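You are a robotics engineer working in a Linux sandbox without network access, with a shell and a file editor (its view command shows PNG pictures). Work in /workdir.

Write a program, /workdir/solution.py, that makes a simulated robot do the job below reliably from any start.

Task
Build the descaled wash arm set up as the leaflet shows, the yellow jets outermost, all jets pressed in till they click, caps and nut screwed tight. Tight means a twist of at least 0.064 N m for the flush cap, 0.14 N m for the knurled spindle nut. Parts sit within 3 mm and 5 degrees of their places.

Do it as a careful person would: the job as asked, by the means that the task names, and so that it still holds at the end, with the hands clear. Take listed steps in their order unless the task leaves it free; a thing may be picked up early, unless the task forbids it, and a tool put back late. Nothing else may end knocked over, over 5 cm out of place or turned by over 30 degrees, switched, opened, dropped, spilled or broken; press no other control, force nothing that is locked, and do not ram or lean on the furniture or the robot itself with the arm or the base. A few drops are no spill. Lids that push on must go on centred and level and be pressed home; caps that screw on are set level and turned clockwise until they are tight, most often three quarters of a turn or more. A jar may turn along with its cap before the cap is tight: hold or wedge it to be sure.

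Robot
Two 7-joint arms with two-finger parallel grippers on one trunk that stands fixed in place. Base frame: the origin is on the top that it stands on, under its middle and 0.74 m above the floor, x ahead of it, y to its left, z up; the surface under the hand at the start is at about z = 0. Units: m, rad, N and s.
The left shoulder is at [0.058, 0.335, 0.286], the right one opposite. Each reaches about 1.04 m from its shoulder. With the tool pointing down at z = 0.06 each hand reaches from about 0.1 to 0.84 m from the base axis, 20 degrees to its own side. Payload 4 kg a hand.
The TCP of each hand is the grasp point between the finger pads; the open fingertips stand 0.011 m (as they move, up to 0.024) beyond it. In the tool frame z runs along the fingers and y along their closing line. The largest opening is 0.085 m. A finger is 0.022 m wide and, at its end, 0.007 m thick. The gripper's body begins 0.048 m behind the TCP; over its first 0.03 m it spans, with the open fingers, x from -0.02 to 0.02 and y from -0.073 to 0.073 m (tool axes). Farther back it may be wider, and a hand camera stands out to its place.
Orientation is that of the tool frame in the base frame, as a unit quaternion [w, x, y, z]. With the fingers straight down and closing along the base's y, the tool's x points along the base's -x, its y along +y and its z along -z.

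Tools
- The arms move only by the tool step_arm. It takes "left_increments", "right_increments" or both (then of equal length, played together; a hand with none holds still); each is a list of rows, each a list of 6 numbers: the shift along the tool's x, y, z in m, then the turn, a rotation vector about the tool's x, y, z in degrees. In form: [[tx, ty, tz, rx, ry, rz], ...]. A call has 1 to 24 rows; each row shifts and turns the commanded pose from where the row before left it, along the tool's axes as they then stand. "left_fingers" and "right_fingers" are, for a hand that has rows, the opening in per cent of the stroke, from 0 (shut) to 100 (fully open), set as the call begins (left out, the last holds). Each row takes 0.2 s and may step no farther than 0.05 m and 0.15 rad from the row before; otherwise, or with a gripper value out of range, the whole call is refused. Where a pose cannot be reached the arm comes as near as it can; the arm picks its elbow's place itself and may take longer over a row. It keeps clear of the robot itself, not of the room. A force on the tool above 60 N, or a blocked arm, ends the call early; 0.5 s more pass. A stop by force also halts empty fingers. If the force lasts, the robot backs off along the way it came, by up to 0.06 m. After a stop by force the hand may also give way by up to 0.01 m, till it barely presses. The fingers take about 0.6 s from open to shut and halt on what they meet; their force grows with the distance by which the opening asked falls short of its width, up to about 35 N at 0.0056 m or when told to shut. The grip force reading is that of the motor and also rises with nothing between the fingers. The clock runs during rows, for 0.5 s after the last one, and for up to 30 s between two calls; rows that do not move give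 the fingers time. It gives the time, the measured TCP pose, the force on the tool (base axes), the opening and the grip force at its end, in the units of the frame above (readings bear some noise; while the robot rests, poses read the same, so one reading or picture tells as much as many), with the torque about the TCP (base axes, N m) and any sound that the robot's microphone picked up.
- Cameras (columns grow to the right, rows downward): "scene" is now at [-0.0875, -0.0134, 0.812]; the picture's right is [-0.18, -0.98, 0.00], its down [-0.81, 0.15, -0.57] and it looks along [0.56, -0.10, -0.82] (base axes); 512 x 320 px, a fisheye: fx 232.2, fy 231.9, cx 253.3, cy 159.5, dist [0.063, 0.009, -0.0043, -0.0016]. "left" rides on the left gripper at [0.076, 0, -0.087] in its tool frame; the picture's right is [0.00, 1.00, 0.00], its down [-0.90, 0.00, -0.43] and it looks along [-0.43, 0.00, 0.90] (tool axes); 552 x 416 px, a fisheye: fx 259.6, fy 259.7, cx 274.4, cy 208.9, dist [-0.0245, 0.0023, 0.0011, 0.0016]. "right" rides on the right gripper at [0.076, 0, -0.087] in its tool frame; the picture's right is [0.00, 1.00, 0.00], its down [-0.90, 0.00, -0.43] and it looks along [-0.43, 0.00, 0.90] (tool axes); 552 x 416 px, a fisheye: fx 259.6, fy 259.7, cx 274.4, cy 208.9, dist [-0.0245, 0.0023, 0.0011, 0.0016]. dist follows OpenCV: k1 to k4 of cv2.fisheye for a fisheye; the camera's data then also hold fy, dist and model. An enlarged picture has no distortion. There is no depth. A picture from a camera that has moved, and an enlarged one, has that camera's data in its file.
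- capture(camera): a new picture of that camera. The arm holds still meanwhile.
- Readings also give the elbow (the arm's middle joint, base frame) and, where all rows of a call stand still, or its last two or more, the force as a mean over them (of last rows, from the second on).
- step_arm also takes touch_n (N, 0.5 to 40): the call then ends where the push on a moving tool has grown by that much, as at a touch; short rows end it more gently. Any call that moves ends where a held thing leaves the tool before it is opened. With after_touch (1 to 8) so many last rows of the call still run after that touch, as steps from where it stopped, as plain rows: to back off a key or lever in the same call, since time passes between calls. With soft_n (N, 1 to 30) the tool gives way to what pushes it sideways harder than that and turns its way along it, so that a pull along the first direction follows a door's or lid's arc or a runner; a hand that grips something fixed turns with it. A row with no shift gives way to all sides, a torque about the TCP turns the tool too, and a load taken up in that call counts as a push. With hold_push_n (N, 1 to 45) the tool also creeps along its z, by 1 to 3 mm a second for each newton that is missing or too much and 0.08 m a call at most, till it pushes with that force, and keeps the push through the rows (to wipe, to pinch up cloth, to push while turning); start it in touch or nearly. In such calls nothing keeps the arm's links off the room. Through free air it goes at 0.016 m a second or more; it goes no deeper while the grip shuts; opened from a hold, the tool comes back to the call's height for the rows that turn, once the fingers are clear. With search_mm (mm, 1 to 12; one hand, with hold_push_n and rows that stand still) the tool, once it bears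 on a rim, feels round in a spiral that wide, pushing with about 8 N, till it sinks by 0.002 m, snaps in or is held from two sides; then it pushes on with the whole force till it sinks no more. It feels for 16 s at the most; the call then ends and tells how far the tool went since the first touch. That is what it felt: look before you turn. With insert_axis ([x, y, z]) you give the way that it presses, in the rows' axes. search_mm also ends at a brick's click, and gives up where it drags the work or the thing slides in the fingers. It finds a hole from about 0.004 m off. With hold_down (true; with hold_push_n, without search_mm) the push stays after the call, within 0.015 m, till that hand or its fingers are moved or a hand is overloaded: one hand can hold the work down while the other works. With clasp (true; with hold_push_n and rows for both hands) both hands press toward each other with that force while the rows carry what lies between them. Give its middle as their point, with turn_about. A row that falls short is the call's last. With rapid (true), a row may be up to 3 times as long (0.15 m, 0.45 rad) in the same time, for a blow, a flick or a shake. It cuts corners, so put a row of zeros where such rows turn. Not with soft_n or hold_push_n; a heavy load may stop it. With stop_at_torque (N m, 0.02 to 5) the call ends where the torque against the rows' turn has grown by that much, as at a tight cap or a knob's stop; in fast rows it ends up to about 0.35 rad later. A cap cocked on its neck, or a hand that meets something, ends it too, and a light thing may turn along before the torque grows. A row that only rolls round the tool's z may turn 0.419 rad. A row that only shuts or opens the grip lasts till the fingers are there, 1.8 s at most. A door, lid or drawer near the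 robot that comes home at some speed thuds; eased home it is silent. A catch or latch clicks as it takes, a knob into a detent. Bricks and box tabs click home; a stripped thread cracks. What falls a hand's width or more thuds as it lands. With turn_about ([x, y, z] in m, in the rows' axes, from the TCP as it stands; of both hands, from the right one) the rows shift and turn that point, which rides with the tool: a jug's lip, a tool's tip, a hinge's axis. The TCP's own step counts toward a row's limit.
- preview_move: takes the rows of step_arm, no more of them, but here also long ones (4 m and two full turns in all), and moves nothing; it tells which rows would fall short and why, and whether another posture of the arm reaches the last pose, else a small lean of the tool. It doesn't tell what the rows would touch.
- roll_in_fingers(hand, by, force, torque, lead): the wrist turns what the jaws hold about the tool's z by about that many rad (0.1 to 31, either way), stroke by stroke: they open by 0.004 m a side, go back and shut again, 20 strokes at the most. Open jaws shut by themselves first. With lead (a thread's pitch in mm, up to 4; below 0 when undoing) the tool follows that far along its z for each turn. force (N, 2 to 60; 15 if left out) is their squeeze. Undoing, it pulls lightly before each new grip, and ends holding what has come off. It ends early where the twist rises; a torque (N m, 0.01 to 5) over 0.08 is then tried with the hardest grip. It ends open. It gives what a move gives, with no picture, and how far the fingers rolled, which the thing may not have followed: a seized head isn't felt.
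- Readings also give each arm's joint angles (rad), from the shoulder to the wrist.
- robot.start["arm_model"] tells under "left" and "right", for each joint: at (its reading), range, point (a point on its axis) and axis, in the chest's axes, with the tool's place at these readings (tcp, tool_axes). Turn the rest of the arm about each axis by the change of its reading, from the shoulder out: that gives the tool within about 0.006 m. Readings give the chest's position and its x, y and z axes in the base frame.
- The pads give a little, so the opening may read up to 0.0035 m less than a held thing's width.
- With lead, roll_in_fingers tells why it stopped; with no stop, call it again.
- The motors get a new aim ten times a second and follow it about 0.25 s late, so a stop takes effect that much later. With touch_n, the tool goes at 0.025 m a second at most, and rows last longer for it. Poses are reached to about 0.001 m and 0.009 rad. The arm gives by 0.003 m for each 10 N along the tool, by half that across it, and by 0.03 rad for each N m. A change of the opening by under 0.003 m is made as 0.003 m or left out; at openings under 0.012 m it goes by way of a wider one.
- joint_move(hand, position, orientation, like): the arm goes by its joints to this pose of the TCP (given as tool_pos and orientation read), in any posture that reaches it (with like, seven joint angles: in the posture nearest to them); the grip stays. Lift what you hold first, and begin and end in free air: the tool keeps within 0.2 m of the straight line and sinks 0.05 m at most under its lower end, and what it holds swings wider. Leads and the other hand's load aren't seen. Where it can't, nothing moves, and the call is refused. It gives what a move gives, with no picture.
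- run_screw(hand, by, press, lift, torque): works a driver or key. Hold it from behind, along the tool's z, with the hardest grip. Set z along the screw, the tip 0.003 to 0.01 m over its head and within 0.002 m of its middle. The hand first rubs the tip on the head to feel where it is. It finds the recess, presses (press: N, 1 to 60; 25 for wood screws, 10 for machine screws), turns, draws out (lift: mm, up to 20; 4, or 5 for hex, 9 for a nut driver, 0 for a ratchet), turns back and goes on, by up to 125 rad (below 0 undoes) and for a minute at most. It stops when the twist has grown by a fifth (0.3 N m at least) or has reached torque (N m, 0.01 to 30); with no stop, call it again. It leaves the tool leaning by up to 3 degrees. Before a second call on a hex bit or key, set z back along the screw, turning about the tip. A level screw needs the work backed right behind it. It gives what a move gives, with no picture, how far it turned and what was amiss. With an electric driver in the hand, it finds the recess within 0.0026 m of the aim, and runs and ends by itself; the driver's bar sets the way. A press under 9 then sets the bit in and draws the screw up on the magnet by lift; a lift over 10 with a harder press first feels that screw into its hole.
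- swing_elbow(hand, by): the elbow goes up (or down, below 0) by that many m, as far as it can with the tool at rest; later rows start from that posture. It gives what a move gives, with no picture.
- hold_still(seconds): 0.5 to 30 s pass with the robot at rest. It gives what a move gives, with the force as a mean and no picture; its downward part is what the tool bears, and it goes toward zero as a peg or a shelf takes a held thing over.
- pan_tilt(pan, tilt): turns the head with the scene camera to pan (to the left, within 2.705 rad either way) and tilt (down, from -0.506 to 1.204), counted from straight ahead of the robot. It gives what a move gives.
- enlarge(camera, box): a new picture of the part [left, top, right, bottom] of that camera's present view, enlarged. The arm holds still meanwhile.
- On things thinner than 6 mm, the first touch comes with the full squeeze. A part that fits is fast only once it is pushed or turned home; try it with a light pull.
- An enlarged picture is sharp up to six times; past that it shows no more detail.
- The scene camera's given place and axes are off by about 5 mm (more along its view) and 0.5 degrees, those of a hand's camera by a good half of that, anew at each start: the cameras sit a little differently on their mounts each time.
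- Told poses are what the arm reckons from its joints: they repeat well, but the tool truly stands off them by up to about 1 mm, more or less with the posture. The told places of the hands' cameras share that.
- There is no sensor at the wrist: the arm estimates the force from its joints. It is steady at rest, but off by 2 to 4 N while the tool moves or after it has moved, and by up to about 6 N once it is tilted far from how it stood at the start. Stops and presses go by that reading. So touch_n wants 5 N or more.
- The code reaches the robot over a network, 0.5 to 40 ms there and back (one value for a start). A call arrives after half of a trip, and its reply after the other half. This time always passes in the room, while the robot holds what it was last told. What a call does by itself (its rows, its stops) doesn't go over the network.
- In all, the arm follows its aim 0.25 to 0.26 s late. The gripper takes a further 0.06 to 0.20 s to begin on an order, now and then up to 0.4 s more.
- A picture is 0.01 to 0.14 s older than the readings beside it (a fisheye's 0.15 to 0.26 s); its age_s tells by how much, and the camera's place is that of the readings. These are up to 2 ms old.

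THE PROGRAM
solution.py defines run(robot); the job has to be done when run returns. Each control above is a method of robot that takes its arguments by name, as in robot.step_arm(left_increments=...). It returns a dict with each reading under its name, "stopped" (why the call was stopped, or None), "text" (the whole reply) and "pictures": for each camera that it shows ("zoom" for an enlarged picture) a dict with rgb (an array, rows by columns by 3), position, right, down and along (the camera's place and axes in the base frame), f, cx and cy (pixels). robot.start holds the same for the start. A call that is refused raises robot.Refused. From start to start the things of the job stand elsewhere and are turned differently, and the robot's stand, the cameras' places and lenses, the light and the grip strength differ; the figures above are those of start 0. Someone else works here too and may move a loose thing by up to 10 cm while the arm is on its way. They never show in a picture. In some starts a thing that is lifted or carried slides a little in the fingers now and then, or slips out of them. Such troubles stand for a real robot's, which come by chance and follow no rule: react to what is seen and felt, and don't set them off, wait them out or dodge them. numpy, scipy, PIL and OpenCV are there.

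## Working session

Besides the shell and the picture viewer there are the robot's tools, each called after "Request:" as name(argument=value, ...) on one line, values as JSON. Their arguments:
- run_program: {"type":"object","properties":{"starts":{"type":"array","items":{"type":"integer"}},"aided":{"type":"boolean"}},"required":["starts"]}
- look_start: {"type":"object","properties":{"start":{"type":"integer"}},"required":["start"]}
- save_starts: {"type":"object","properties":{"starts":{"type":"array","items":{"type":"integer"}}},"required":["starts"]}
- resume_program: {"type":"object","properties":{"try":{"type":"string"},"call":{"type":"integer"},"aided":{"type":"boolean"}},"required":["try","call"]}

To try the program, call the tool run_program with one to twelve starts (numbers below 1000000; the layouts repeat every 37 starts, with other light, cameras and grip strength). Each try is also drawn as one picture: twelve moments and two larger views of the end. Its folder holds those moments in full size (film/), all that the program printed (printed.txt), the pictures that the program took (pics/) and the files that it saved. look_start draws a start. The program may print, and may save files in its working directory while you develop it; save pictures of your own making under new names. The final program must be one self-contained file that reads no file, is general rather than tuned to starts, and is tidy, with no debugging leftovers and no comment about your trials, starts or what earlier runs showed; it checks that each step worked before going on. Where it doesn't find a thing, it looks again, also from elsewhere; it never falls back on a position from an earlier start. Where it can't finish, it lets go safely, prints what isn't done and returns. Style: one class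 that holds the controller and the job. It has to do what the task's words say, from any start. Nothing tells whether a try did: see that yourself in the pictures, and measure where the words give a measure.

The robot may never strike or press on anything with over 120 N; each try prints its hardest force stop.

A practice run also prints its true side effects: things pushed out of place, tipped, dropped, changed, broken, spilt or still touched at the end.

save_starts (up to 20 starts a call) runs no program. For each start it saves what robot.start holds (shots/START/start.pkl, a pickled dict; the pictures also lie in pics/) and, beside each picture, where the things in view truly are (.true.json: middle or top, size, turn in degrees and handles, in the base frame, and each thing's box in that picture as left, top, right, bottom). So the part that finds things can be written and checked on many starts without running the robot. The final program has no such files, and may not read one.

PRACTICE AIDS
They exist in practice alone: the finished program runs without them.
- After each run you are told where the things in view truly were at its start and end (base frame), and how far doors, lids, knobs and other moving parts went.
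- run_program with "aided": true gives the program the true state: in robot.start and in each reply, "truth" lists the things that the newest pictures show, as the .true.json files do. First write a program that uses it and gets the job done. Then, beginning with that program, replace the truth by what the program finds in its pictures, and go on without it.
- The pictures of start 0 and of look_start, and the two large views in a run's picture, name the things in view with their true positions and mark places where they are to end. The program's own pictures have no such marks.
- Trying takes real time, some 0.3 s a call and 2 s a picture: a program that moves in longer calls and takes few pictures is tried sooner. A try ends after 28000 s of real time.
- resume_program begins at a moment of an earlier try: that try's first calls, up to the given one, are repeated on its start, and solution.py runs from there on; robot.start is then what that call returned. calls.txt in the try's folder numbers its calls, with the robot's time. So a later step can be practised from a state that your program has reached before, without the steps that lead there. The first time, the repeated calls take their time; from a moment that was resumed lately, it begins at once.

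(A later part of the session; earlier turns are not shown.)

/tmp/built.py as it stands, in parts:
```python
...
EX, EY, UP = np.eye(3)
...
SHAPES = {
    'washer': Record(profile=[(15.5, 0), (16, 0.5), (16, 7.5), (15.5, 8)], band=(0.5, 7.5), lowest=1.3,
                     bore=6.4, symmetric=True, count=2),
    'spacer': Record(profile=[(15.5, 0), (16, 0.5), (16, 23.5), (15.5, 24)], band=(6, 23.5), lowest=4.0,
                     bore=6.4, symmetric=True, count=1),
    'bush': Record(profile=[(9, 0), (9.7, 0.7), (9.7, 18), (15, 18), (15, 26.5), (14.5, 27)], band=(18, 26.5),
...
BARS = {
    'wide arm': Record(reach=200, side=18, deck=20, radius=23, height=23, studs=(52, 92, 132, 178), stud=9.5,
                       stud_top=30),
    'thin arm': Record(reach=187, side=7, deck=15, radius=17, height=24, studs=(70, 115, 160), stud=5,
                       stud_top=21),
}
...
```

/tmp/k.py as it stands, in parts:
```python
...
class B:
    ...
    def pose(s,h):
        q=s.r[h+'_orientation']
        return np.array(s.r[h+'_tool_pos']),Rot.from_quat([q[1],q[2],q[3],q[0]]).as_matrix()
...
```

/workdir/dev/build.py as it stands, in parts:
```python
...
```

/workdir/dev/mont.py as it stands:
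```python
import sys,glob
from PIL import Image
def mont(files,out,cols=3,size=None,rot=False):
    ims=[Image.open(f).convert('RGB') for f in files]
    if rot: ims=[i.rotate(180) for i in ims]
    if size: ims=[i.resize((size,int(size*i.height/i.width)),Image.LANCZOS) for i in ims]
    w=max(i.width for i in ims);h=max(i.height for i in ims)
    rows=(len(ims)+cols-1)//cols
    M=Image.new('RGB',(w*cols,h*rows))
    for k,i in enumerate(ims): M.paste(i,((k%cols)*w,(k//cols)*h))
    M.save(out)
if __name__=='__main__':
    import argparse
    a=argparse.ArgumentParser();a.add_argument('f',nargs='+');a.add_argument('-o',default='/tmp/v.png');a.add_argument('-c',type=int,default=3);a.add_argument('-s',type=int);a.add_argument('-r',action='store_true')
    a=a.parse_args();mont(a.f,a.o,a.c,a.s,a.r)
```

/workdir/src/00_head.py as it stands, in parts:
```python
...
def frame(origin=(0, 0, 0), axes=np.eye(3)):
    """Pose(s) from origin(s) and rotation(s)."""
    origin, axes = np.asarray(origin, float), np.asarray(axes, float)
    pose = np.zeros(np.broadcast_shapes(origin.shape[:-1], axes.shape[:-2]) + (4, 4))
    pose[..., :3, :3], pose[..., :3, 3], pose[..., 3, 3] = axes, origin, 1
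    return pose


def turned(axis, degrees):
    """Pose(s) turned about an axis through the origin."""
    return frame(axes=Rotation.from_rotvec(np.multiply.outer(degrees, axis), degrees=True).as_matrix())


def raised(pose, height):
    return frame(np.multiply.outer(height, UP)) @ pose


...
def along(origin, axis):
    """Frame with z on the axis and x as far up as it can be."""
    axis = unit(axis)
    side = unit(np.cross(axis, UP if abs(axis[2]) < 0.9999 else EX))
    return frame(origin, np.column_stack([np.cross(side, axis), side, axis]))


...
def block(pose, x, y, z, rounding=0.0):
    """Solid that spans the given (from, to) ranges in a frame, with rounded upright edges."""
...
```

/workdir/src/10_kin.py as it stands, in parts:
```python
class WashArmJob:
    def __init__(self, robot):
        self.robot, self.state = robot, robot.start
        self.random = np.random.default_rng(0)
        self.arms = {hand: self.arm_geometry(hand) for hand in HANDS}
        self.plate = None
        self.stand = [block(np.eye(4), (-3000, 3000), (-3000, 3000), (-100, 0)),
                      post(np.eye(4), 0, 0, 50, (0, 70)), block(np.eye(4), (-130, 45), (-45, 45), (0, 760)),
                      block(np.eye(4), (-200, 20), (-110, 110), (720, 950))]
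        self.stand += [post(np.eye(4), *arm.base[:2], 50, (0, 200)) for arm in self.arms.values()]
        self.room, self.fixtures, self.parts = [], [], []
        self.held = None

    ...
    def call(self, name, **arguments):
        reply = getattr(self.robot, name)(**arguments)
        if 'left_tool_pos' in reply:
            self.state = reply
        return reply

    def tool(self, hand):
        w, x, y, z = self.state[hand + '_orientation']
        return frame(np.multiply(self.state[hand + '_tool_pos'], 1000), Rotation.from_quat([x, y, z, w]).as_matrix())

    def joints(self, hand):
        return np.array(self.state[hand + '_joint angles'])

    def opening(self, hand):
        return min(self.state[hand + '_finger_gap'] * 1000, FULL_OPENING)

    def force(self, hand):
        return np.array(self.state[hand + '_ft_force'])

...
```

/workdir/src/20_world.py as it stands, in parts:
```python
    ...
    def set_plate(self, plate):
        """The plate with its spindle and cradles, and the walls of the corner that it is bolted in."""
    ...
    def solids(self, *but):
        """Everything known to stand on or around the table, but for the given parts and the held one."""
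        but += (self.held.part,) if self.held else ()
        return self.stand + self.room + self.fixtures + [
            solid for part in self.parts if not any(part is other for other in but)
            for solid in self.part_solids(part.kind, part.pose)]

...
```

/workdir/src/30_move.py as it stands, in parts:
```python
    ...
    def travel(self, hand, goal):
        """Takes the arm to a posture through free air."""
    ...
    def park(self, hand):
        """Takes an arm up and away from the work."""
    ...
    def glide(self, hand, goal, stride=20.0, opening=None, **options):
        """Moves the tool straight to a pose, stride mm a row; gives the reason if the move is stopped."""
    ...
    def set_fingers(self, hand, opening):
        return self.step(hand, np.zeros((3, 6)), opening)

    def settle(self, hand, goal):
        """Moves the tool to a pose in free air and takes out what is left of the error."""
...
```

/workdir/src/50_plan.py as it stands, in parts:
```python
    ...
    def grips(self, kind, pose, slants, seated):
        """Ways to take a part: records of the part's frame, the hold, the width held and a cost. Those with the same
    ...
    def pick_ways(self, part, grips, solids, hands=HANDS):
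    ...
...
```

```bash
    def best_pair(self, kind, picks, goals, solids, top):
        """The pick that goes best with a way to set the part down, with that way."""
        best = (np.inf, None, None)
        for hand in HANDS:
            mine = [pick for pick in picks if pick.hand == hand]
            styles = {pick.grip.style: pick.grip for pick in reversed(mine)}
            puts = self.put_ways([hand], kind, goals, list(styles.values()), solids, top)
            for style in styles:
                first, second = ([way for way in ways if way.grip.style == style] for ways in (mine, puts))
                if second:
                    starts, ends = (np.array([way.posture for way in ways]) for ways in (first, second))
                    costs = np.add.outer([way.cost for way in first], [way.cost for way in second])
                    costs += 0.1 * self.joint_distance(starts, self.joints(hand))[:, None]
                    costs += (1.0 if kind in BARS else 0.3) * self.joint_distance(starts[:, None], ends)
                    a, b = np.unravel_index(np.argmin(costs), costs.shape)
                    best = min(best, (costs[a, b], first[a], second[b]), key=lambda pair: pair[0])
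        return best

E
cd /workdir && cat > dev/build.py <<'E'
import sys,glob
def build(extra=(),final=False):
    txt=''.join(open(f).read() for f in sorted(glob.glob('/workdir/src/[0-9]*.py')))
    for e in extra: txt+='\n\n'+open('/workdir/dev/'+e).read()
    return txt
def load(extra=()):
    import types
    txt=build(extra); open('/tmp/built.py','w').write(txt)
    m=types.ModuleType('sol'); exec(compile(txt,'/tmp/built.py','exec'),m.__dict__); return m
if __name__=='__main__':
    open('/workdir/solution.py','w').write(build(sys.argv[1:]))
E
cat > /tmp/t1.py <<'E'
import sys,pickle,time; sys.path.insert(0,'/workdir/dev')
import numpy as np, build
from truth import truth
np.set_printoptions(precision=2,suppress=True,linewidth=200)
S=build.load(); globals().update(S.__dict__)
st=pickle.load(open('/workdir/shots/0/start.pkl','rb'))
J=WashArmJob(Record(start=st))
for h in HANDS:
    print(J.arms[h]); print(J.chain(h,J.joints(h)[None])[0][0]-J.tool(h))
    q,i=J.rough_postures(h,J.tool(h)[None]); print(np.abs(J.chain(h,q)[0]-J.tool(h)).max(axis=(1,2)))
    q2,ok=J.follow(h,q,J.tool(h)); print(ok.all(),np.abs(q2-q).max(axis=1))
J.set_plate(frame((259.6,-19.8,0)))
w=Record(kind='washer',pose=frame((531,340,0))); J.parts=[w]
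t=time.time(); g=J.grips('washer',w.pose,(18,24,30,40),True); print(len(g),time.time()-t)
p=J.pick_ways(w,g,J.solids(w)); print(len(p),time.time()-t)
c,a,b=J.best_pair('washer',p,[raised(J.plate,30)],J.solids(w),165); print(c,time.time()-t); print(a);print(b)
print(J.route(a.hand,a.posture),time.time()-t)
E
python3 /tmp/t1.py
```

```text
namespace(base=array([ 60. , 329.9, 157.5]), links=array([[ -0.02,   5.33, 128.3 ],
       [  0.06,   6.45, 210.42],
       [  0.01,  -6.38, 210.35],
       [ -0.03,  -6.4 , 208.46],
       [ -0.05,  -0.23, 105.88],
       [  0.01,  -0.17, 167.5 ],
       [  0.03,   0.04, 142.  ]]), signs=array([-1.,  1.,  1.,  1.,  1.,  1.,  1.]), limits=array([[-3.05,  3.05],
       [-2.2 ,  2.2 ],
       [-3.05,  3.05],
       [ 0.03,  2.53],
       [-3.05,  3.05],
       [-2.04,  2.04],
       [-3.05,  3.05]]), shoulder=array([ 60. , 329.9, 285.8]), lengths=array([420.77, 314.34, 309.5 ]))
[[-0.    0.   -0.   -0.73]
 [ 0.    0.    0.   -0.19]
 [ 0.    0.   -0.   -0.01]
 [ 0.    0.    0.    0.  ]]
[17.73 14.37 14.94 15.82 15.63 14.04  9.82  1.36  7.52 11.28 14.05 16.4  18.26 19.49 19.97  8.72  9.02 10.45 13.41 16.37 19.33 22.36 23.14 18.94 16.11 14.34 12.65 10.76  8.79  8.49]
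True [0.04 0.05 0.05 0.05 0.05 0.04 0.03 0.   0.03 0.05 0.06 0.06 0.05 0.05 0.05 0.02 0.02 0.03 0.04 0.06 0.07 0.07 0.07 0.07 0.07 0.06 0.04 0.03 0.02 0.02]
namespace(base=array([  60. , -330.1,  157.5]), links=array([[ -0.  ,  -5.41, 128.3 ],
       [  0.02,  -6.38, 210.4 ],
       [ -0.07,   6.43, 210.36],
       [ -0.12,   6.33, 208.45],
       [  0.02,   0.21, 105.96],
       [ -0.02,   0.21, 167.5 ],
       [ -0.01,   0.09, 142.  ]]), signs=array([ 1.,  1., -1.,  1., -1.,  1., -1.]), limits=array([[-3.05,  3.05],
       [-2.2 ,  2.2 ],
       [-3.05,  3.05],
       [ 0.03,  2.53],
       [-3.05,  3.05],
       [-2.04,  2.04],
       [-3.05,  3.05]]), shoulder=array([  60. , -330.1,  285.8]), lengths=array([420.75, 314.41, 309.5 ]))
[[ 0.   -0.    0.    0.07]
 [-0.   -0.   -0.   -0.34]
 [-0.   -0.   -0.    0.29]
 [ 0.    0.    0.    0.  ]]
[21.87 20.77 18.86 16.31 13.73 15.31 15.41  1.09 17.11 18.41 18.5  17.61 15.78 16.65 19.75  7.1   7.74  9.03  9.85 10.09 12.73 15.53 21.38 17.89 15.66 13.38 10.86  8.24  7.41  7.14]
True [0.05 0.05 0.06 0.07 0.09 0.12 0.33 0.   0.14 0.1  0.08 0.07 0.06 0.05 0.05 0.02 0.02 0.03 0.04 0.06 0.09 0.14 0.08 0.22 0.09 0.05 0.03 0.02 0.02 0.02]
192 0.02179408073425293
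575 0.09240984916687012
3.25253082784067 0.16960811614990234
namespace(hand='left', number=np.int64(114), pose=array([[  0.61,  -0.71,   0.35, 528.67],
       [ -0.61,  -0.71,  -0.35, 342.33],
       [  0.5 ,   0.  ,  -0.87,  27.71],
       [  0.  ,   0.  ,   0.  ,   1.  ]]), opening=np.float64(48.0), rise=np.float64(69.69157079275823), posture=array([-0.01,  0.6 ,  0.44,  2.08, -1.29,  0.75,  2.24]), cost=np.float64(2.1461764388101767), grip=namespace(spin=array([[ -0.71,  -0.71,   0.  , 531.  ],
       [  0.71,  -0.71,   0.  , 340.  ],
       [  0.  ,   0.  ,   1.  ,   0.  ],
       [  0.  ,   0.  ,   0.  ,   1.  ]]), hold=array([[-0.87,  0.  , -0.5 ,  3.3 ],
       [ 0.  ,  1.  ,  0.  ,  0.  ],
       [ 0.5 ,  0.  , -0.87, 27.71],
       [ 0.  ,  0.  ,  0.  ,  1.  ]]), width=np.float64(32.0), cost=np.float64(2.1461764388101767), style=(30, 0)))
namespace(hand='left', number=np.int64(24), pose=array([[ -0.61,  -0.71,  -0.35, 261.93],
       [ -0.61,   0.71,  -0.35, -17.47],
       [  0.5 ,   0.  ,  -0.87,  57.71],
       [  0.  ,   0.  ,   0.  ,   1.  ]]), opening=np.float64(48.0), rise=np.float64(135.0), posture=array([ 0.73,  0.39,  0.11,  1.93, -0.67,  1.03,  2.14]), cost=np.float64(0.6315204572307092), spin=array([[  0.71,  -0.71,   0.  , 259.6 ],
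       [  0.71,   0.71,   0.  , -19.8 ],
       [  0.  ,   0.  ,   1.  ,  30.  ],
       [  0.  ,   0.  ,   0.  ,   1.  ]]), grip=namespace(spin=array([[ -0.87,   0.5 ,   0.  , 531.  ],
       [ -0.5 ,  -0.87,   0.  , 340.  ],
       [  0.  ,   0.  ,   1.  ,   0.  ],
       [  0.  ,   0.  ,   0.  ,   1.  ]]), hold=array([[-0.87,  0.  , -0.5 ,  3.3 ],
       [ 0.  ,  1.  ,  0.  ,  0.  ],
       [ 0.5 ,  0.  , -0.87, 27.71],
       [ 0.  ,  0.  ,  0.  ,  1.  ]]), width=np.float64(32.0), cost=np.float64(2.1461764388101767), style=(30, 0)))
[array([-0.01,  0.6 ,  0.44,  2.08, -1.29,  0.75,  2.24])] 0.1782987117767334
```

```bash
cd /workdir && sed -i 's/        self.held = None$/        self.held, self.parked = None, None/' src/10_kin.py && cat > dev/mech.py <<'E'
import pickle, time
np.set_printoptions(precision=2, suppress=True, linewidth=200)
NAMES={'wide wash arm':'wide arm','thin rinse arm':'thin arm','thrust washer':'washer','hub bush':'bush','hub spacer':'spacer','wash jet':'red jet','drive jet':'yellow jet','flush cap':'cap','knurled spindle nut':'nut'}
def from_truth(t):
    kind=NAMES[t['name']]; c=np.array(t['centre'])*1000
    if kind in BARS:
        return kind, frame(c-UP*(15 if kind=='wide arm' else 12))@turned(UP,t['yaw']+90)
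    y,ti=np.radians(t['yaw']),np.radians(t['tilt'])
    ax=np.array([np.cos(y)*np.sin(ti),np.sin(y)*np.sin(ti),np.cos(ti)])
    if 'jet' in kind and t['tilt']==90: c[2]=t['foot_top_z'][0]*1000+9.5 if t['foot_top_z'][0]>=0 else 9.5
    return kind, along(c-ax*SHAPES[kind].height/2,ax)
class Mech(WashArmJob):
    n=0
    def log(s,*a): print('[%.0f]'%s.state['clock'],*a)
    def tell(s,hand,tag):
        r=s.state
        txt=r['text']
        extra=[l for l in txt.split('\n') if not any(l.startswith(k) for k in('left_','right_','clock','chest','head'))]
        s.log(tag,s.tool(hand)[:3,3],'F',s.force(hand),'M',r[hand+'_moment'],'gap %.1f'%s.opening(hand),'grip',r[hand+'_gripper_force'],r['stopped'],extra)
    def snap(s,hand,box=(176,150,376,350)):
        r=s.robot.enlarge(camera=hand,box=list(box))
        return r
    def truth(s,r=None):
        r=r or s.robot.capture(camera='scene')
        return [t for t in r['truth'] if t['name'] in NAMES]
    def refresh(s,part,r):
        best=None
        for t in s.truth(r):
            k,p=from_truth(t)
            if k==part.kind:
                d=np.linalg.norm(p[:3,3]-part.pose[:3,3])
                if best is None or d<best[0]: best=(d,p,t)
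        return best
    def take(s,part,way):
        h=way.hand
        s.travel(h,way.posture); s.set_fingers(h,way.opening)
        s.settle(h,raised(way.pose,12)); s.tell(h,'above')
        s.glide(h,way.pose,2.5,touch_n=10); s.tell(h,'down')
        s.set_fingers(h,0); s.tell(h,'shut')
        s.held=Record(hand=h,part=part,grip=np.linalg.inv(way.grip.spin)@s.tool(h))
        s.glide(h,raised(way.pose,way.rise),10); s.call('hold_still',seconds=0.5); s.tell(h,'lifted')
        r=s.snap(h); part.pose=s.tool(h)@np.linalg.inv(s.held.grip); b=s.refresh(part,r)
        if b: s.log('held truth',b[2],'expected',part.pose[:3,3],part.pose[:3,2],'true',b[1][:3,3])
    def plan(s,part,goal,slants,top):
        sol=s.solids(part)
        picks=s.pick_ways(part,s.grips(part.kind,part.pose,slants,True),sol)
        c,a,b=s.best_pair(part.kind,picks,[goal],sol,top)
        s.log('PLAN',part.kind,len(picks),c,a and (a.hand,a.grip.style,a.posture,b.posture))
        return a,b
    def lower(s,part,b,slow=12,over=1.5):
        h=b.hand; goal=b.spin@s.held.grip
        s.travel(h,b.posture); s.settle(h,raised(goal,b.rise)); s.tell(h,'hover')
        st=s.glide(h,raised(goal,slow),5,touch_n=10); s.tell(h,'lowered')
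        if not st: s.glide(h,raised(goal,-over),1.5,touch_n=7); s.tell(h,'seated')
        s.log('rest',(s.tool(h)-goal)[:3,3])
        return goal
    def release(s,part,b,goal):
        h=b.hand
        s.set_fingers(h,b.opening); s.tell(h,'open'); s.held=None; part.pose=b.spin
        s.glide(h,raised(goal,20),10); r=s.snap(h); t=s.refresh(part,r); s.log('placed truth',t and t[2],'want',b.spin[:3,3])
        s.glide(h,raised(goal,b.rise)); s.tell(h,'up')
    def simple(s,part,goal,slants,top):
        a,b=s.plan(part,goal,slants,top)
        s.take(part,a); g=s.lower(part,b); s.release(part,b,g)
    def setup(s):
        s.set_plate(frame((259.6,-19.8,0)))
        s.fixtures=[block(s.plate@turned(EY,0),(265,420),(-240,240),(0,320))]
        for t in s.truth(s.robot.start):
            k,p=from_truth(t); s.parts.append(Record(kind=k,pose=p))
    def get(s,kind,near):
        return min([p for p in s.parts if p.kind==kind],key=lambda p:np.linalg.norm(p.pose[:2,3]-near))
E
cat > dev/m1.py <<'E'
def run(robot):
    s=Mech(robot); s.setup(); P=s.plate
    print([(p.kind,p.pose[:3,3]) for p in s.parts])
    s.park('right'); s.log('parked',s.joints('right'),s.tool('right')[:3,3])
    s.robot.capture(camera='scene')
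    s.simple(s.get('washer',(531,340)),raised(P,30),(20,25,30,40),165)
    s.simple(s.get('wide arm',(0,0)),raised(P,38),(0,8,15,22),165)
    s.simple(s.get('bush',(406,424)),raised(P,43),(15,20,25,30,40),165)
E
python3 dev/build.py mech.py m1.py
```

```text
(no output)
```

Request:
run_program(starts=[0], aided=true)

```text
start 0: the program ran to its end; ended at 107 s after 68 calls; force stops 0; side effects: none; picture: runs/011_start0/film.png
truly, at the start (base frame, m): wide wash arm middle [0.373, -0.03, 0.029], turned -93.0 degrees; thin rinse arm middle [0.443, -0.034, 0.026], turned -93.0 degrees; thrust washer middle [0.531, 0.34, 0.004], turned -180.0 degrees; thrust washer middle [0.171, 0.4, 0.004], turned 118.0 degrees; hub bush middle [0.406, 0.424, 0.014], turned 34.0 degrees; hub bush middle [0.238, 0.294, 0.022], turned 85.0 degrees; hub spacer middle [0.567, 0.177, 0.012], turned 72.0 degrees; drive jet middle [0.163, -0.09, 0.01], turned -24.0 degrees; wash jet middle [0.259, -0.137, 0.02], turned 116.0 degrees; wash jet middle [0.453, -0.434, 0.01], turned 115.0 degrees; wash jet middle [0.254, -0.205, 0.02], turned -86.0 degrees; wash jet middle [0.251, -0.057, 0.02], turned 156.0 degrees; drive jet middle [0.39, -0.314, 0.018], turned -131.0 degrees; flush cap middle [0.403, -0.429, 0.009], turned 18.0 degrees; flush cap middle [0.315, -0.443, 0.009], turned 100.0 degrees; knurled spindle nut middle [0.1, 0.07, 0.011], turned 51.0 degrees
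truly, at the end (base frame, m): wide wash arm middle [0.259, -0.02, 0.053], turned -90.0 degrees; thin rinse arm middle [0.443, -0.034, 0.026], turned -93.0 degrees; thrust washer middle [0.26, -0.02, 0.034], turned 105.0 degrees; thrust washer middle [0.171, 0.4, 0.004], turned 118.0 degrees; hub bush middle [0.26, -0.019, 0.074], turned 79.0 degrees; hub bush middle [0.238, 0.294, 0.022], turned 85.0 degrees; hub spacer middle [0.567, 0.177, 0.012], turned 72.0 degrees; drive jet middle [0.163, -0.09, 0.01], turned -24.0 degrees; wash jet middle [0.259, -0.137, 0.02], turned 116.0 degrees; wash jet middle [0.453, -0.434, 0.01], turned 115.0 degrees; wash jet middle [0.254, -0.205, 0.02], turned -86.0 degrees; wash jet middle [0.251, -0.057, 0.02], turned 156.0 degrees; drive jet middle [0.39, -0.314, 0.018], turned -131.0 degrees; flush cap middle [0.403, -0.429, 0.009], turned 18.0 degrees; flush cap middle [0.315, -0.443, 0.009], turned 100.0 degrees; knurled spindle nut middle [0.1, 0.07, 0.011], turned 51.0 degrees
 {'name': 'wide wash arm', 'centre': [0.259, -0.02, 0.053], 'size': [0.4, 0.046, 0.03], 'yaw': -90.0, 'tilt': 0, 'foot_top_z': [0.038, 0.068]} want [259.6 -19.8  38. ]
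[76] up [258.9 -59.4 192. ] F [ 1.9 -1.9  0.3] M [0.17, 0.27, -0.02] gap 52.5 grip 0.1 None ["left joints allow a turn about the tool's z of: [3.491, -4.189]"]
[76] PLAN bush 674 2.568049865888154 ('left', (30, 1), array([0.21, 0.7 , 0.38, 1.71, 0.08, 1.19, 0.62]), array([ 0.73,  0.51,  0.02,  1.65, -0.45,  1.32, -0.78]))
[84] above [408.2 422.5  57.6] F [ 0.4 -0.9  1.1] M [0.22, -0.2, -0.19] gap 46.5 grip 0.0 None ["left joints allow a turn about the tool's z of: [3.491, -4.887]"]
[86] down [408.7 422.5  45.7] F [ 0.9 -1.4  0.6] M [0.31, -0.15, -0.1] gap 46.5 grip 0.0 None ["left joints allow a turn about the tool's z of: [3.491, -4.887]"]
[87] shut [408.7 422.5  45.6] F [ 0.9 -1.6  1.1] M [0.29, -0.18, -0.09] gap 30.0 grip 34.7 None ["left joints allow a turn about the tool's z of: [3.491, -4.887]"]
[90] lifted [408.7 422.4 115.3] F [-1.3  0.4 -0.7] M [-0.07, -0.18, -0.11] gap 30.0 grip 35.0 None []
[90] held truth {'name': 'hub bush', 'centre': [0.406, 0.424, 0.083], 'size': [0.03, 0.03, 0.027], 'yaw': 34.0, 'tilt': 0, 'foot_top_z': [0.07, 0.097]} expected [405.7  423.87  70.22] [0.01 0.   1.  ] true [406.  424.   69.5]
[98] hover [262.9 -18.8 210.2] F [ 0.1 -0.3  0.2] M [0.08, -0.29, -0.07] gap 30.0 grip 35.4 None ["left joints allow a turn about the tool's z of: [5.411, -2.967]"]
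[103] lowered [262.9 -18.8 105.4] F [-0.2 -3.6  0.9] M [0.24, -0.26, -0.02] gap 30.0 grip 35.0 stopped in row 23 (left hand): the force on the tool changed by as much as was asked; the commanded pose now lies on the row's line, as far along as the tool got ["left joints allow a turn about the tool's z of: [5.236, -2.967]", "stopped in row 23 (left hand): the force on the tool changed by as much as was asked; the commanded pose now lies on the row's line, as far along as the tool got"]
[103] rest [ 0.33  0.15 17.3 ]
[104] open [263.  -17.9 105.7] F [ 0.  -2.2  0.1] M [0.24, -0.27, -0.03] gap 45.9 grip 0.0 None ["left joints allow a turn about the tool's z of: [5.236, -2.967]"]
[105] placed truth {'name': 'hub bush', 'centre': [0.26, -0.019, 0.074], 'size': [0.03, 0.03, 0.027], 'yaw': 79.0, 'tilt': 0, 'foot_top_z': [0.06, 0.087]} want [259.6 -19.8  43. ]
[107] up [262.7 -18.7 209.7] F [ 0.3 -0.5 -0.9] M [0.0, -0.16, -0.17] gap 45.9 grip 0.1 None ["left joints allow a turn about the tool's z of: [5.411, -2.967]"]
```

```bash
cd /workdir && cut -c1-260 runs/011_start0/printed.txt | sed 's/\["[a-z]* joints allow[^"]*"//' | head -40; ls runs/011_start0/pics; cat runs/011_start0/calls.txt | head -20 | cut -c1-200; python3 dev/mont.py runs/011_start0/pics/*zoom*.png runs/011_start0/pics/*scene.png -c 4 -s 450
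```

```text
[('wide arm', array([373., -30.,  14.])), ('thin arm', array([443., -34.,  14.])), ('washer', array([531., 340.,   0.])), ('washer', array([171., 400.,   0.])), ('bush', array([406. , 424. ,   0.5])), ('bush', array([238. , 294. ,   8.5])), ('spacer', array([5
[0] refused it found no way there; nothing moved
[7] parked [-1.48  0.3   0.44  1.3  -0.01  1.6   2.51] [ -58.3 -736.2  377.1]
[7] PLAN washer 501 3.1764595969359184 ('left', (25, 0), array([-0.26,  0.76,  0.02,  1.55, -0.43,  1.1 ,  2.36]), array([ 0.55,  0.59, -0.4 ,  1.59, -0.13,  1.27,  2.27]))
[16] above [530.8 340.8  38.9] F [ 1.  -1.  -0.5] M [0.06, -0.16, -0.15] gap 48.5 grip 0.0 None ]
[18] down [531.6 341.   27.2] F [ 1.9 -0.5 -0.2] M [-0.02, -0.02, -0.09] gap 48.5 grip 0.0 None ]
[19] shut [531.6 341.   27.2] F [ 2.  -0.6  0.1] M [0.01, -0.02, -0.11] gap 30.7 grip 34.7 None ]
[22] lifted [531.4 341.6  97.6] F [ 1.3 -0.5 -1.7] M [-0.09, 0.02, -0.18] gap 30.7 grip 34.6 None []
[22] held truth {'name': 'thrust washer', 'centre': [0.531, 0.341, 0.074], 'size': [0.032, 0.032, 0.008], 'yaw': 180.0, 'tilt': 0, 'foot_top_z': [0.07, 0.078]} expected [530.72 340.45  70.41] [0.   0.01 1.  ] true [531. 341.  70.]
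[30] hover [261.1 -19.7 191.7] F [-0.2 -0.4 -0.6] M [0.02, -0.24, 0.03] gap 30.7 grip 34.7 None ]
[36] lowered [260.4 -20.2  69.3] F [ 3.1 -2.5  1.4] M [0.2, -0.17, -0.11] gap 30.7 grip 34.7 None ]
[38] seated [260.3 -19.9  57.3] F [ 2.8 -0.8  3.7] M [0.2, -0.27, -0.04] gap 30.7 grip 35.0 None ]
[38] rest [-0.42  0.22  0.1 ]
[40] open [260.3 -19.9  57.3] F [-0.1 -0.5 -0.2] M [0.2, -0.19, -0.06] gap 47.9 grip 0.0 None ]
[41] placed truth {'name': 'thrust washer', 'centre': [0.26, -0.02, 0.034], 'size': [0.032, 0.032, 0.008], 'yaw': 105.0, 'tilt': 0, 'foot_top_z': [0.03, 0.038]} want [259.6 -19.8  30. ]
[42] up [260.4 -19.3 192.1] F [ 0.8 -1.1 -0.5] M [0.17, -0.13, -0.18] gap 47.9 grip 0.1 None ]
[42] PLAN wide arm 126 0.8915967362932651 ('left', (22, 1), array([ 1.03,  0.89, -0.  ,  1.2 ,  0.22,  1.38,  0.51]), array([ 1.19,  0.67, -0.  ,  1.35,  0.14,  1.48,  0.34]))
[53] above [371.1 -71.3  54. ] F [ 0.7 -0.7 -0.2] M [0.07, 0.07, -0.12] gap 52.1 grip 0.0 None ]
[55] down [370.6 -70.   41.4] F [-0.3 -0.1  0.9] M [-0.09, -0.11, -0.02] gap 52.1 grip 0.0 None ]
[56] shut [370.7 -70.1  41.2] F [0.6 0.  1.2] M [0.04, -0.06, 0.01] gap 36.0 grip 34.3 None ]
[59] lifted [370.5 -71.3 109.2] F [ 0.7 -1.3 -4.2] M [-0.09, 0.11, -0.05] gap 36.0 grip 34.4 None []
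[59] held truth {'name': 'wide wash arm', 'centre': [0.373, -0.031, 0.097], 'size': [0.4, 0.046, 0.03], 'yaw': -94.0, 'tilt': 0, 'foot_top_z': [0.081, 0.112]} expected [373.38 -31.23  82.01] [-0.  0.  1.] true [373. -31.  82.]
[64] hover [260.  -60.  191.6] F [ 0.5 -1.3 -4.1] M [-0.11, -0.12, -0.04] gap 36.0 grip 35.2 None ]
[69] lowered [259.3 -61.1  77.2] F [ 0.6  1.1 -3.9] M [-0.3, -0.01, 0.0] gap 36.0 grip 34.7 None ]
[72] seated [259.2 -60.2  65.3] F [ 1.7  0.6 -0.5] M [-0.14, 0.1, 0.08] gap 36.0 grip 34.8 None ]
[72] rest [-0.2  -0.23  0.1 ]
[73] open [259.2 -60.1  64. ] F [ 1.4  1.3 -0.2] M [-0.2, 0.04, 0.02] gap 52.5 grip 0.0 None ]
[74] placed truth {'name': 'wide wash arm', 'centre': [0.259, -0.02, 0.053], 'size': [0.4, 0.046, 0.03], 'yaw': -90.0, 'tilt': 0, 'foot_top_z': [0.038, 0.068]} want [259.6 -19.8  38. ]
[76] up [258.9 -59.4 192. ] F [ 1.9 -1.9  0.3] M [0.17, 0.27, -0.02] gap 52.5 grip 0.1 None ]
[76] PLAN bush 674 2.568049865888154 ('left', (30, 1), array([0.21, 0.7 , 0.38, 1.71, 0.08, 1.19, 0.62]), array([ 0.73,  0.51,  0.02,  1.65, -0.45,  1.32, -0.78]))
[84] above [408.2 422.5  57.6] F [ 0.4 -0.9  1.1] M [0.22, -0.2, -0.19] gap 46.5 grip 0.0 None ]
[86] down [408.7 422.5  45.7] F [ 0.9 -1.4  0.6] M [0.31, -0.15, -0.1] gap 46.5 grip 0.0 None ]
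[87] shut [408.7 422.5  45.6] F [ 0.9 -1.6  1.1] M [0.29, -0.18, -0.09] gap 30.0 grip 34.7 None ]
[90] lifted [408.7 422.4 115.3] F [-1.3  0.4 -0.7] M [-0.07, -0.18, -0.11] gap 30.0 grip 35.0 None []
[90] held truth {'name': 'hub bush', 'centre': [0.406, 0.424, 0.083], 'size': [0.03, 0.03, 0.027], 'yaw': 34.0, 'tilt': 0, 'foot_top_z': [0.07, 0.097]} expected [405.7  423.87  70.22] [0.01 0.   1.  ] true [406.  424.   69.5]
[98] hover [262.9 -18.8 210.2] F [ 0.1 -0.3  0.2] M [0.08, -0.29, -0.07] gap 30.0 grip 35.4 None ]
[103] lowered [262.9 -18.8 105.4] F [-0.2 -3.6  0.9] M [0.24, -0.26, -0.02] gap 30.0 grip 35.0 stopped in row 23 (left hand): the force on the tool changed by as much as was asked; the commanded pose now lies on the row's line, as far along as the tool got ["l
[103] rest [ 0.33  0.15 17.3 ]
[104] open [263.  -17.9 105.7] F [ 0.  -2.2  0.1] M [0.24, -0.27, -0.03] gap 45.9 grip 0.0 None ]
[105] placed truth {'name': 'hub bush', 'centre': [0.26, -0.019, 0.074], 'size': [0.03, 0.03, 0.027], 'yaw': 79.0, 'tilt': 0, 'foot_top_z': [0.06, 0.087]} want [259.6 -19.8  43. ]
000_left.json
000_left.png
000_right.json
000_right.png
000_scene.json
000_scene.png
005_scene.json
005_scene.png
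018_zoom.json
018_zoom.png
032_zoom.json
032_zoom.png
047_zoom.json
047_zoom.png
059_zoom.json
059_zoom.png
071_zoom.json
071_zoom.png
083_zoom.json
083_zoom.png
1 3.5 s joint_move
2 6.7 s joint_move
3 6.7 s capture
4 9.7 s joint_move
5 12.2 s joint_move
6 13.7 s step_arm
7 14.8 s step_arm
8 15.6 s step_arm
9 16.3 s step_arm
10 17.8 s step_arm
11 19.1 s step_arm
12 21.2 s step_arm
13 22.2 s hold_still
14 22.2 s enlarge
15 24.8 s joint_move
16 27.4 s joint_move
17 28.1 s step_arm
18 28.8 s step_arm
19 29.5 s step_arm
20 34.8 s step_arm
```

View /tmp/v.png

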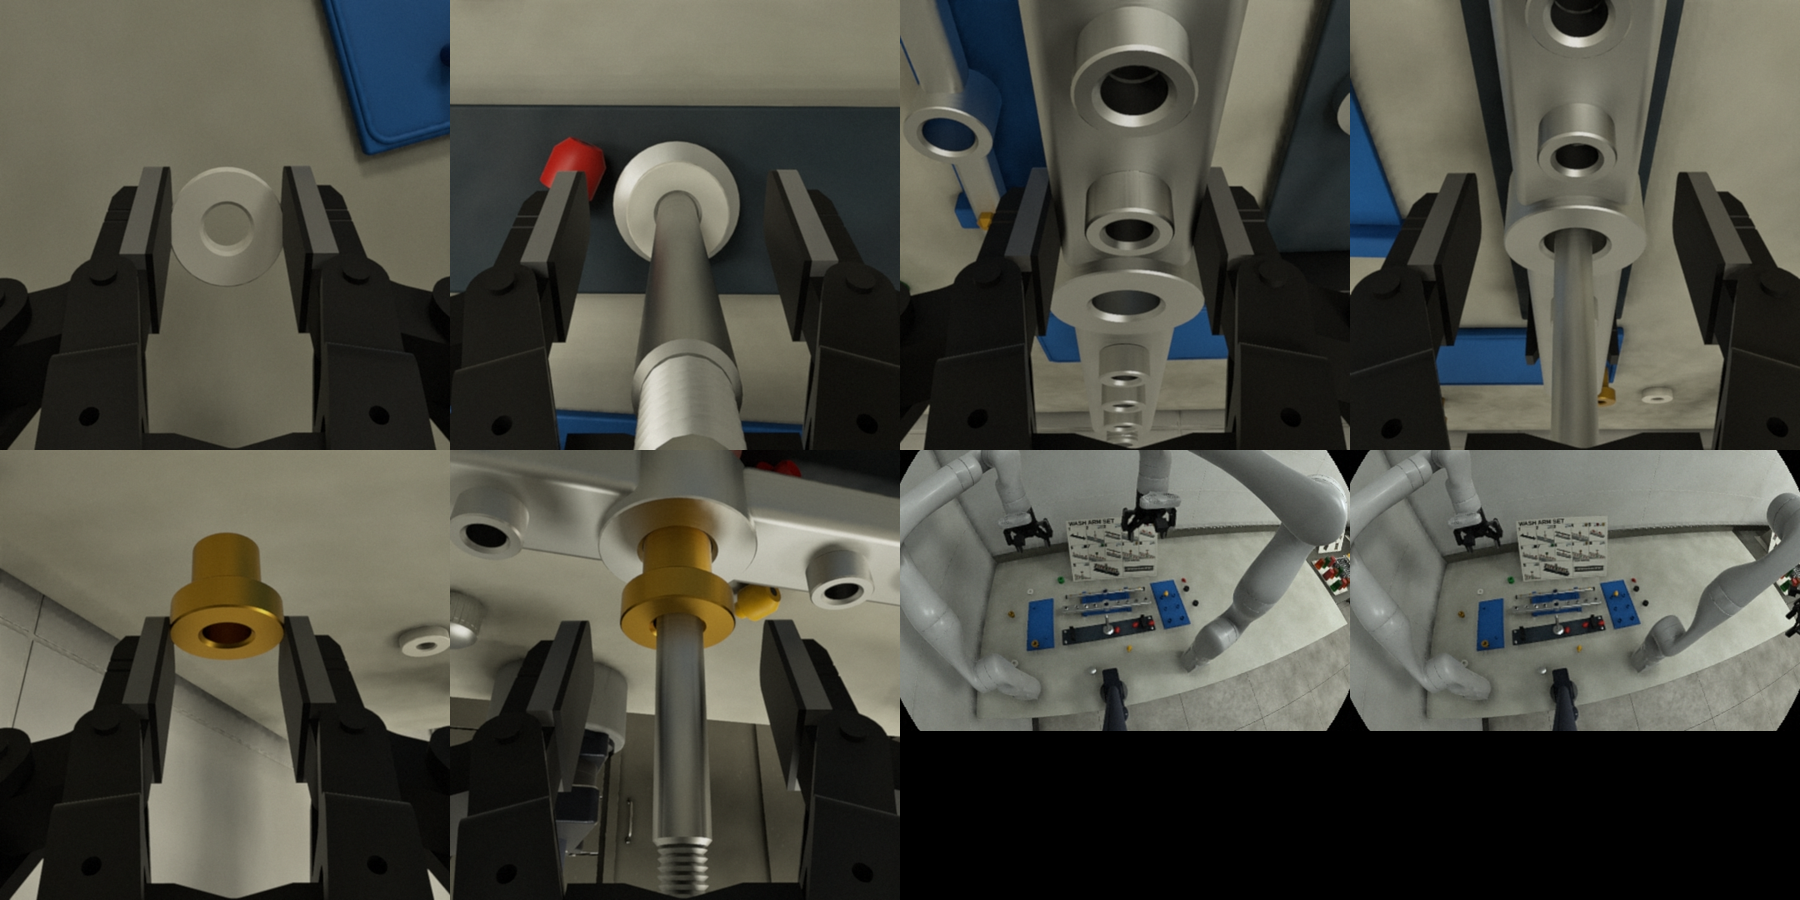

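```bash
cd /workdir && tail -12 runs/011_start0/calls.txt && cat >> dev/mech.py <<'E'
def resumed(robot,start=0):
    st=pickle.load(open(f'/workdir/shots/{start}/start.pkl','rb'))
    now=robot.start
    s=Mech(Record(start=st)); s.robot=robot; s.state=now
    return s
E
cat > dev/m2.py <<'E'
def run(robot):
    print(robot.start.keys())
    s=resumed(robot); h='left'
    s.call('hold_still',seconds=0.5); s.tell(h,'rest')
    for k in range(7):
        s.glide(h,raised(s.tool(h),-1.5),1.5); s.tell(h,'push')
        if s.force(h)[2]>30: break
    print([t for t in s.truth() if 'bush' in t['name'] or 'wide' in t['name']])
    s.snap(h)
E
python3 dev/build.py mech.py m2.py
```

```text
56 89.9 s hold_still
57 89.9 s enlarge
58 92.4 s joint_move
59 95.5 s joint_move
60 96.2 s step_arm
61 96.9 s step_arm
62 97.6 s step_arm
63 103.0 s step_arm
64 104.3 s step_arm
65 105.0 s step_arm
66 105.0 s enlarge
67 106.7 s step_arm
```

Request:
resume_program(try="011_start0", call=64, aided=true)

```text
start 0: the program ran to its end; ended at 110 s after 10 calls; force stops 0; side effects: none; picture: runs/012_start0/film.png
truly, at the start (base frame, m): wide wash arm middle [0.373, -0.03, 0.029], turned -93.0 degrees; thin rinse arm middle [0.443, -0.034, 0.026], turned -93.0 degrees; thrust washer middle [0.531, 0.34, 0.004], turned -180.0 degrees; thrust washer middle [0.171, 0.4, 0.004], turned 118.0 degrees; hub bush middle [0.406, 0.424, 0.014], turned 34.0 degrees; hub bush middle [0.238, 0.294, 0.022], turned 85.0 degrees; hub spacer middle [0.567, 0.177, 0.012], turned 72.0 degrees; drive jet middle [0.163, -0.09, 0.01], turned -24.0 degrees; wash jet middle [0.259, -0.137, 0.02], turned 116.0 degrees; wash jet middle [0.453, -0.434, 0.01], turned 115.0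 degrees; wash jet middle [0.254, -0.205, 0.02], turned -86.0 degrees; wash jet middle [0.251, -0.057, 0.02], turned 156.0 degrees; drive jet middle [0.39, -0.314, 0.018], turned -131.0 degrees; flush cap middle [0.403, -0.429, 0.009], turned 18.0 degrees; flush cap middle [0.315, -0.443, 0.009], turned 100.0 degrees; knurled spindle nut middle [0.1, 0.07, 0.011], turned 51.0 degrees
truly, at the end (base frame, m): wide wash arm middle [0.26, -0.019, 0.053], turned -90.0 degrees; thin rinse arm middle [0.443, -0.034, 0.026], turned -93.0 degrees; thrust washer middle [0.26, -0.02, 0.034], turned 105.0 degrees; thrust washer middle [0.171, 0.4, 0.004], turned 118.0 degrees; hub bush middle [0.26, -0.02, 0.074], turned 79.0 degrees; hub bush middle [0.238, 0.294, 0.022], turned 85.0 degrees; hub spacer middle [0.567, 0.177, 0.012], turned 72.0 degrees; drive jet middle [0.163, -0.09, 0.01], turned -24.0 degrees; wash jet middle [0.259, -0.137, 0.02], turned 116.0 degrees; wash jet middle [0.453, -0.434, 0.01], turned 115.0 degrees; wash jet middle [0.254, -0.205, 0.02], turned -86.0 degrees; wash jet middle [0.251, -0.057, 0.02], turned 156.0 degrees; drive jet middle [0.39, -0.314, 0.018], turned -131.0 degrees; flush cap middle [0.403, -0.429, 0.009], turned 18.0 degrees; flush cap middle [0.315, -0.443, 0.009], turned 100.0 degrees; knurled spindle nut middle [0.1, 0.07, 0.011], turned 51.0 degrees
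dict_keys(['stopped', 'text', 'clock', 'left_tool_pos', 'left_orientation', 'left_ft_force', 'left_mean force', 'left_moment', 'left_finger_gap', 'left_gripper_force', 'left_joint angles', 'left_elbow', 'right_tool_pos', 'right_orientation', 'right_ft_force', 'right_mean force', 'right_moment', 'right_finger_gap', 'right_gripper_force', 'right_joint angles', 'right_elbow', "left joints allow a turn about the tool's z of", 'chest position', 'chest axes', 'head pan, tilt', 'truth', 'pictures', 'arm_model'])
[105] rest [263.2 -17.7 105.7] F [-0.3 -2.4  1.5] M [0.4, -0.43, -0.21] gap 45.9 grip 0.2 None []
[106] push [263.2 -17.8 104.6] F [ 0.5 -2.3  1.8] M [0.4, -0.33, -0.2] gap 45.9 grip 0.0 None ["left joints allow a turn about the tool's z of: [5.236, -2.967]"]
[106] push [262.1 -17.6 103. ] F [ 0.6 -2.7  2.2] M [0.51, -0.42, -0.24] gap 45.9 grip 0.0 None ["left joints allow a turn about the tool's z of: [5.236, -2.967]"]
[107] push [262.4 -17.8 101.6] F [ 0.9 -2.3  1.7] M [0.41, -0.32, -0.21] gap 45.9 grip 0.1 None ["left joints allow a turn about the tool's z of: [5.236, -2.967]"]
[108] push [262.5 -17.8 100.1] F [ 1.7 -3.   1.6] M [0.48, -0.21, -0.24] gap 45.9 grip 0.1 None ["left joints allow a turn about the tool's z of: [5.236, -2.967]"]
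[108] push [262.8 -18.1  97.8] F [ 1.6 -2.4  1.1] M [0.38, -0.17, -0.23] gap 45.9 grip 0.0 None ["left joints allow a turn about the tool's z of: [5.236, -2.967]"]
[109] push [262.7 -18.   96.7] F [ 1.7 -2.4  1. ] M [0.39, -0.14, -0.21] gap 45.9 grip 0.0 None ["left joints allow a turn about the tool's z of: [5.236, -2.967]"]
[110] push [262.8 -17.7  95.4] F [ 1.6 -2.3  0.9] M [0.38, -0.1, -0.2] gap 45.9 grip 0.0 None ["left joints allow a turn about the tool's z of: [5.236, -2.793]"]
[{'name': 'wide wash arm', 'centre': [0.26, -0.019, 0.053], 'size': [0.4, 0.046, 0.03], 'yaw': -90.0, 'tilt': 0, 'foot_top_z': [0.038, 0.068]}, {'name': 'hub bush', 'centre': [0.26, -0.02, 0.074], 'size': [0.03, 0.03, 0.027], 'yaw': 79.0, 'tilt': 0, 'foot_top_z': [0.06, 0.087]}, {'name': 'hub bush', 'centre': [0.238, 0.294, 0.022], 'size': [0.03, 0.03, 0.027], 'yaw': 85.0, 'tilt': 0, 'foot_top_z': [0.008, 0.035]}]
```

```bash
cd /workdir && sed -i "s/^        extra=\[l for l in txt.split('\\\\n') if not any(l.startswith(k) for k in('left_','right_','clock','chest','head'))\]/        extra=[l for l in txt.split('\\\\n') if not any(l.startswith(k) for k in('left_','right_','clock','chest','head','left joints','right joints','stopped'))]/" dev/mech.py && sed -i "s/r\['stopped'\],extra)/(r['stopped'] or '')[:90],extra)/" dev/mech.py && cat > dev/m2.py <<'E'
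def run(robot):
    s=Mech(robot); h='left'
    s.call('hold_still',seconds=0.5); s.tell(h,'rest')
    for k in range(22):
        s.glide(h,raised(s.tool(h),-1.5),1.5); s.tell(h,'push')
        if s.force(h)[2]>40: break
    print([t for t in s.truth() if 'bush' in t['name'] or 'wide' in t['name']])
    s.snap(h)
E
python3 dev/build.py mech.py m2.py
```

```text
(no output)
```

Request:
resume_program(try="011_start0", call=63, aided=true)

```text
start 0: the program ran to its end; ended at 119 s after 25 calls; force stops 0; side effects: wa arm is still touched; wa bush0 is still touched; picture: runs/013_start0/film.png
truly, at the start (base frame, m): wide wash arm middle [0.373, -0.03, 0.029], turned -93.0 degrees; thin rinse arm middle [0.443, -0.034, 0.026], turned -93.0 degrees; thrust washer middle [0.531, 0.34, 0.004], turned -180.0 degrees; thrust washer middle [0.171, 0.4, 0.004], turned 118.0 degrees; hub bush middle [0.406, 0.424, 0.014], turned 34.0 degrees; hub bush middle [0.238, 0.294, 0.022], turned 85.0 degrees; hub spacer middle [0.567, 0.177, 0.012], turned 72.0 degrees; drive jet middle [0.163, -0.09, 0.01], turned -24.0 degrees; wash jet middle [0.259, -0.137, 0.02], turned 116.0 degrees; wash jet middle [0.453, -0.434, 0.01], turned 115.0 degrees; wash jet middle [0.254, -0.205, 0.02], turned -86.0 degrees; wash jet middle [0.251, -0.057, 0.02], turned 156.0 degrees; drive jet middle [0.39, -0.314, 0.018], turned -131.0 degrees; flush cap middle [0.403, -0.429, 0.009], turned 18.0 degrees; flush cap middle [0.315, -0.443, 0.009], turned 100.0 degrees; knurled spindle nut middle [0.1, 0.07, 0.011], turned 51.0 degrees
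truly, at the end (base frame, m): wide wash arm middle [0.26, -0.019, 0.053], turned -90.0 degrees; thin rinse arm middle [0.443, -0.034, 0.026], turned -93.0 degrees; thrust washer middle [0.26, -0.02, 0.034], turned 105.0 degrees; thrust washer middle [0.171, 0.4, 0.004], turned 118.0 degrees; hub bush middle [0.26, -0.02, 0.065], turned 88.0 degrees; hub bush middle [0.238, 0.294, 0.022], turned 85.0 degrees; hub spacer middle [0.567, 0.177, 0.012], turned 72.0 degrees; drive jet middle [0.163, -0.09, 0.01], turned -24.0 degrees; wash jet middle [0.259, -0.137, 0.02], turned 116.0 degrees; wash jet middle [0.453, -0.434, 0.01], turned 115.0 degrees; wash jet middle [0.254, -0.205, 0.02], turned -86.0 degrees; wash jet middle [0.251, -0.057, 0.02], turned 156.0 degrees; drive jet middle [0.39, -0.314, 0.018], turned -131.0 degrees; flush cap middle [0.403, -0.429, 0.009], turned 18.0 degrees; flush cap middle [0.315, -0.443, 0.009], turned 100.0 degrees; knurled spindle nut middle [0.1, 0.07, 0.011], turned 51.0 degrees
.7 105.7] F [-0.8 -4.7  3.6] M [0.29, -0.38, -0.11] gap 30.0 grip 35.1  []
[105] push [263.  -18.7 105.7] F [-1.2 -3.9  8.2] M [0.3, -0.37, -0.09] gap 30.0 grip 34.6  []
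[106] push [263.  -18.7 105.7] F [-1.3 -3.5 10.4] M [0.32, -0.36, -0.1] gap 30.0 grip 34.9  []
[106] push [263.  -18.7 105.7] F [-1.6 -3.  12.7] M [0.32, -0.32, -0.09] gap 30.0 grip 34.8  []
[107] push [262.9 -18.6 105.6] F [-0.8 -2.4 16.9] M [0.36, -0.39, -0.1] gap 30.0 grip 35.0  []
[108] push [263.  -18.7 105.6] F [-2.2 -1.9 19.4] M [0.4, -0.34, -0.08] gap 30.0 grip 35.1  []
[108] push [262.8 -18.7 101. ] F [ 0.1 -2.8 13.3] M [0.26, -0.32, -0.12] gap 30.0 grip 34.8  []
[109] push [262.8 -18.7 101. ] F [-0.2 -2.6 14.6] M [0.24, -0.37, -0.13] gap 30.0 grip 34.5  []
[110] push [262.8 -18.7 100.8] F [-0.6 -1.8 18.9] M [0.27, -0.38, -0.09] gap 29.7 grip 35.2  []
[110] push [262.8 -18.7 100.1] F [-0.6 -1.5 19.6] M [0.2, -0.32, -0.12] gap 29.7 grip 34.6  []
[111] push [262.9 -18.8  98.2] F [-0.4 -1.1 20. ] M [0.15, -0.3, -0.22] gap 29.7 grip 34.7  []
[112] push [262.8 -18.7  95.8] F [-0.1 -0.4 19.1] M [0.34, -0.29, -0.31] gap 29.7 grip 34.9  []
[113] push [262.6 -18.7  95. ] F [-0.3 -1.5 20. ] M [0.27, -0.25, -0.32] gap 29.7 grip 34.9  []
[113] push [262.9 -19.   93.5] F [ 0.1  0.  18. ] M [0.28, -0.26, -0.28] gap 29.7 grip 34.3  []
[114] push [262.9 -18.8  92. ] F [-0.4 -1.6 19.5] M [0.27, -0.27, -0.26] gap 29.0 grip 35.3  []
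[115] push [262.7 -18.8  91.4] F [-0.7 -1.2 21.6] M [0.28, -0.26, -0.25] gap 29.0 grip 34.5  []
[116] push [262.6 -18.9  91.1] F [-0.7 -0.7 23.1] M [0.25, -0.2, -0.2] gap 29.0 grip 34.6  []
[116] push [263.  -18.9  90. ] F [-1.1 -0.6 24.6] M [0.3, -0.28, -0.18] gap 29.0 grip 35.3  []
[117] push [263.  -18.8  88.8] F [-1.6 -0.2 25.7] M [0.34, -0.28, -0.14] gap 29.0 grip 34.4  []
[118] push [263.  -18.8  88.1] F [-1.4  0.2 26.5] M [0.32, -0.3, -0.13] gap 29.0 grip 35.0  []
[118] push [263.  -18.8  87.7] F [-1.6  0.7 29.9] M [0.36, -0.27, -0.13] gap 29.0 grip 34.6  []
[119] push [263.  -18.8  87.7] F [-2.   1.2 33. ] M [0.42, -0.31, -0.16] gap 29.0 grip 34.8  []
[{'name': 'wide wash arm', 'centre': [0.26, -0.019, 0.053], 'size': [0.4, 0.046, 0.03], 'yaw': -90.0, 'tilt': 0, 'foot_top_z': [0.038, 0.068]}, {'name': 'hub bush', 'centre': [0.26, -0.02, 0.065], 'size': [0.03, 0.03, 0.027], 'yaw': 88.0, 'tilt': 0, 'foot_top_z': [0.052, 0.079]}, {'name': 'hub bush', 'centre': [0.238, 0.294, 0.022], 'size': [0.03, 0.03, 0.027], 'yaw': 85.0, 'tilt': 0, 'foot_top_z': [0.008, 0.035]}]
```

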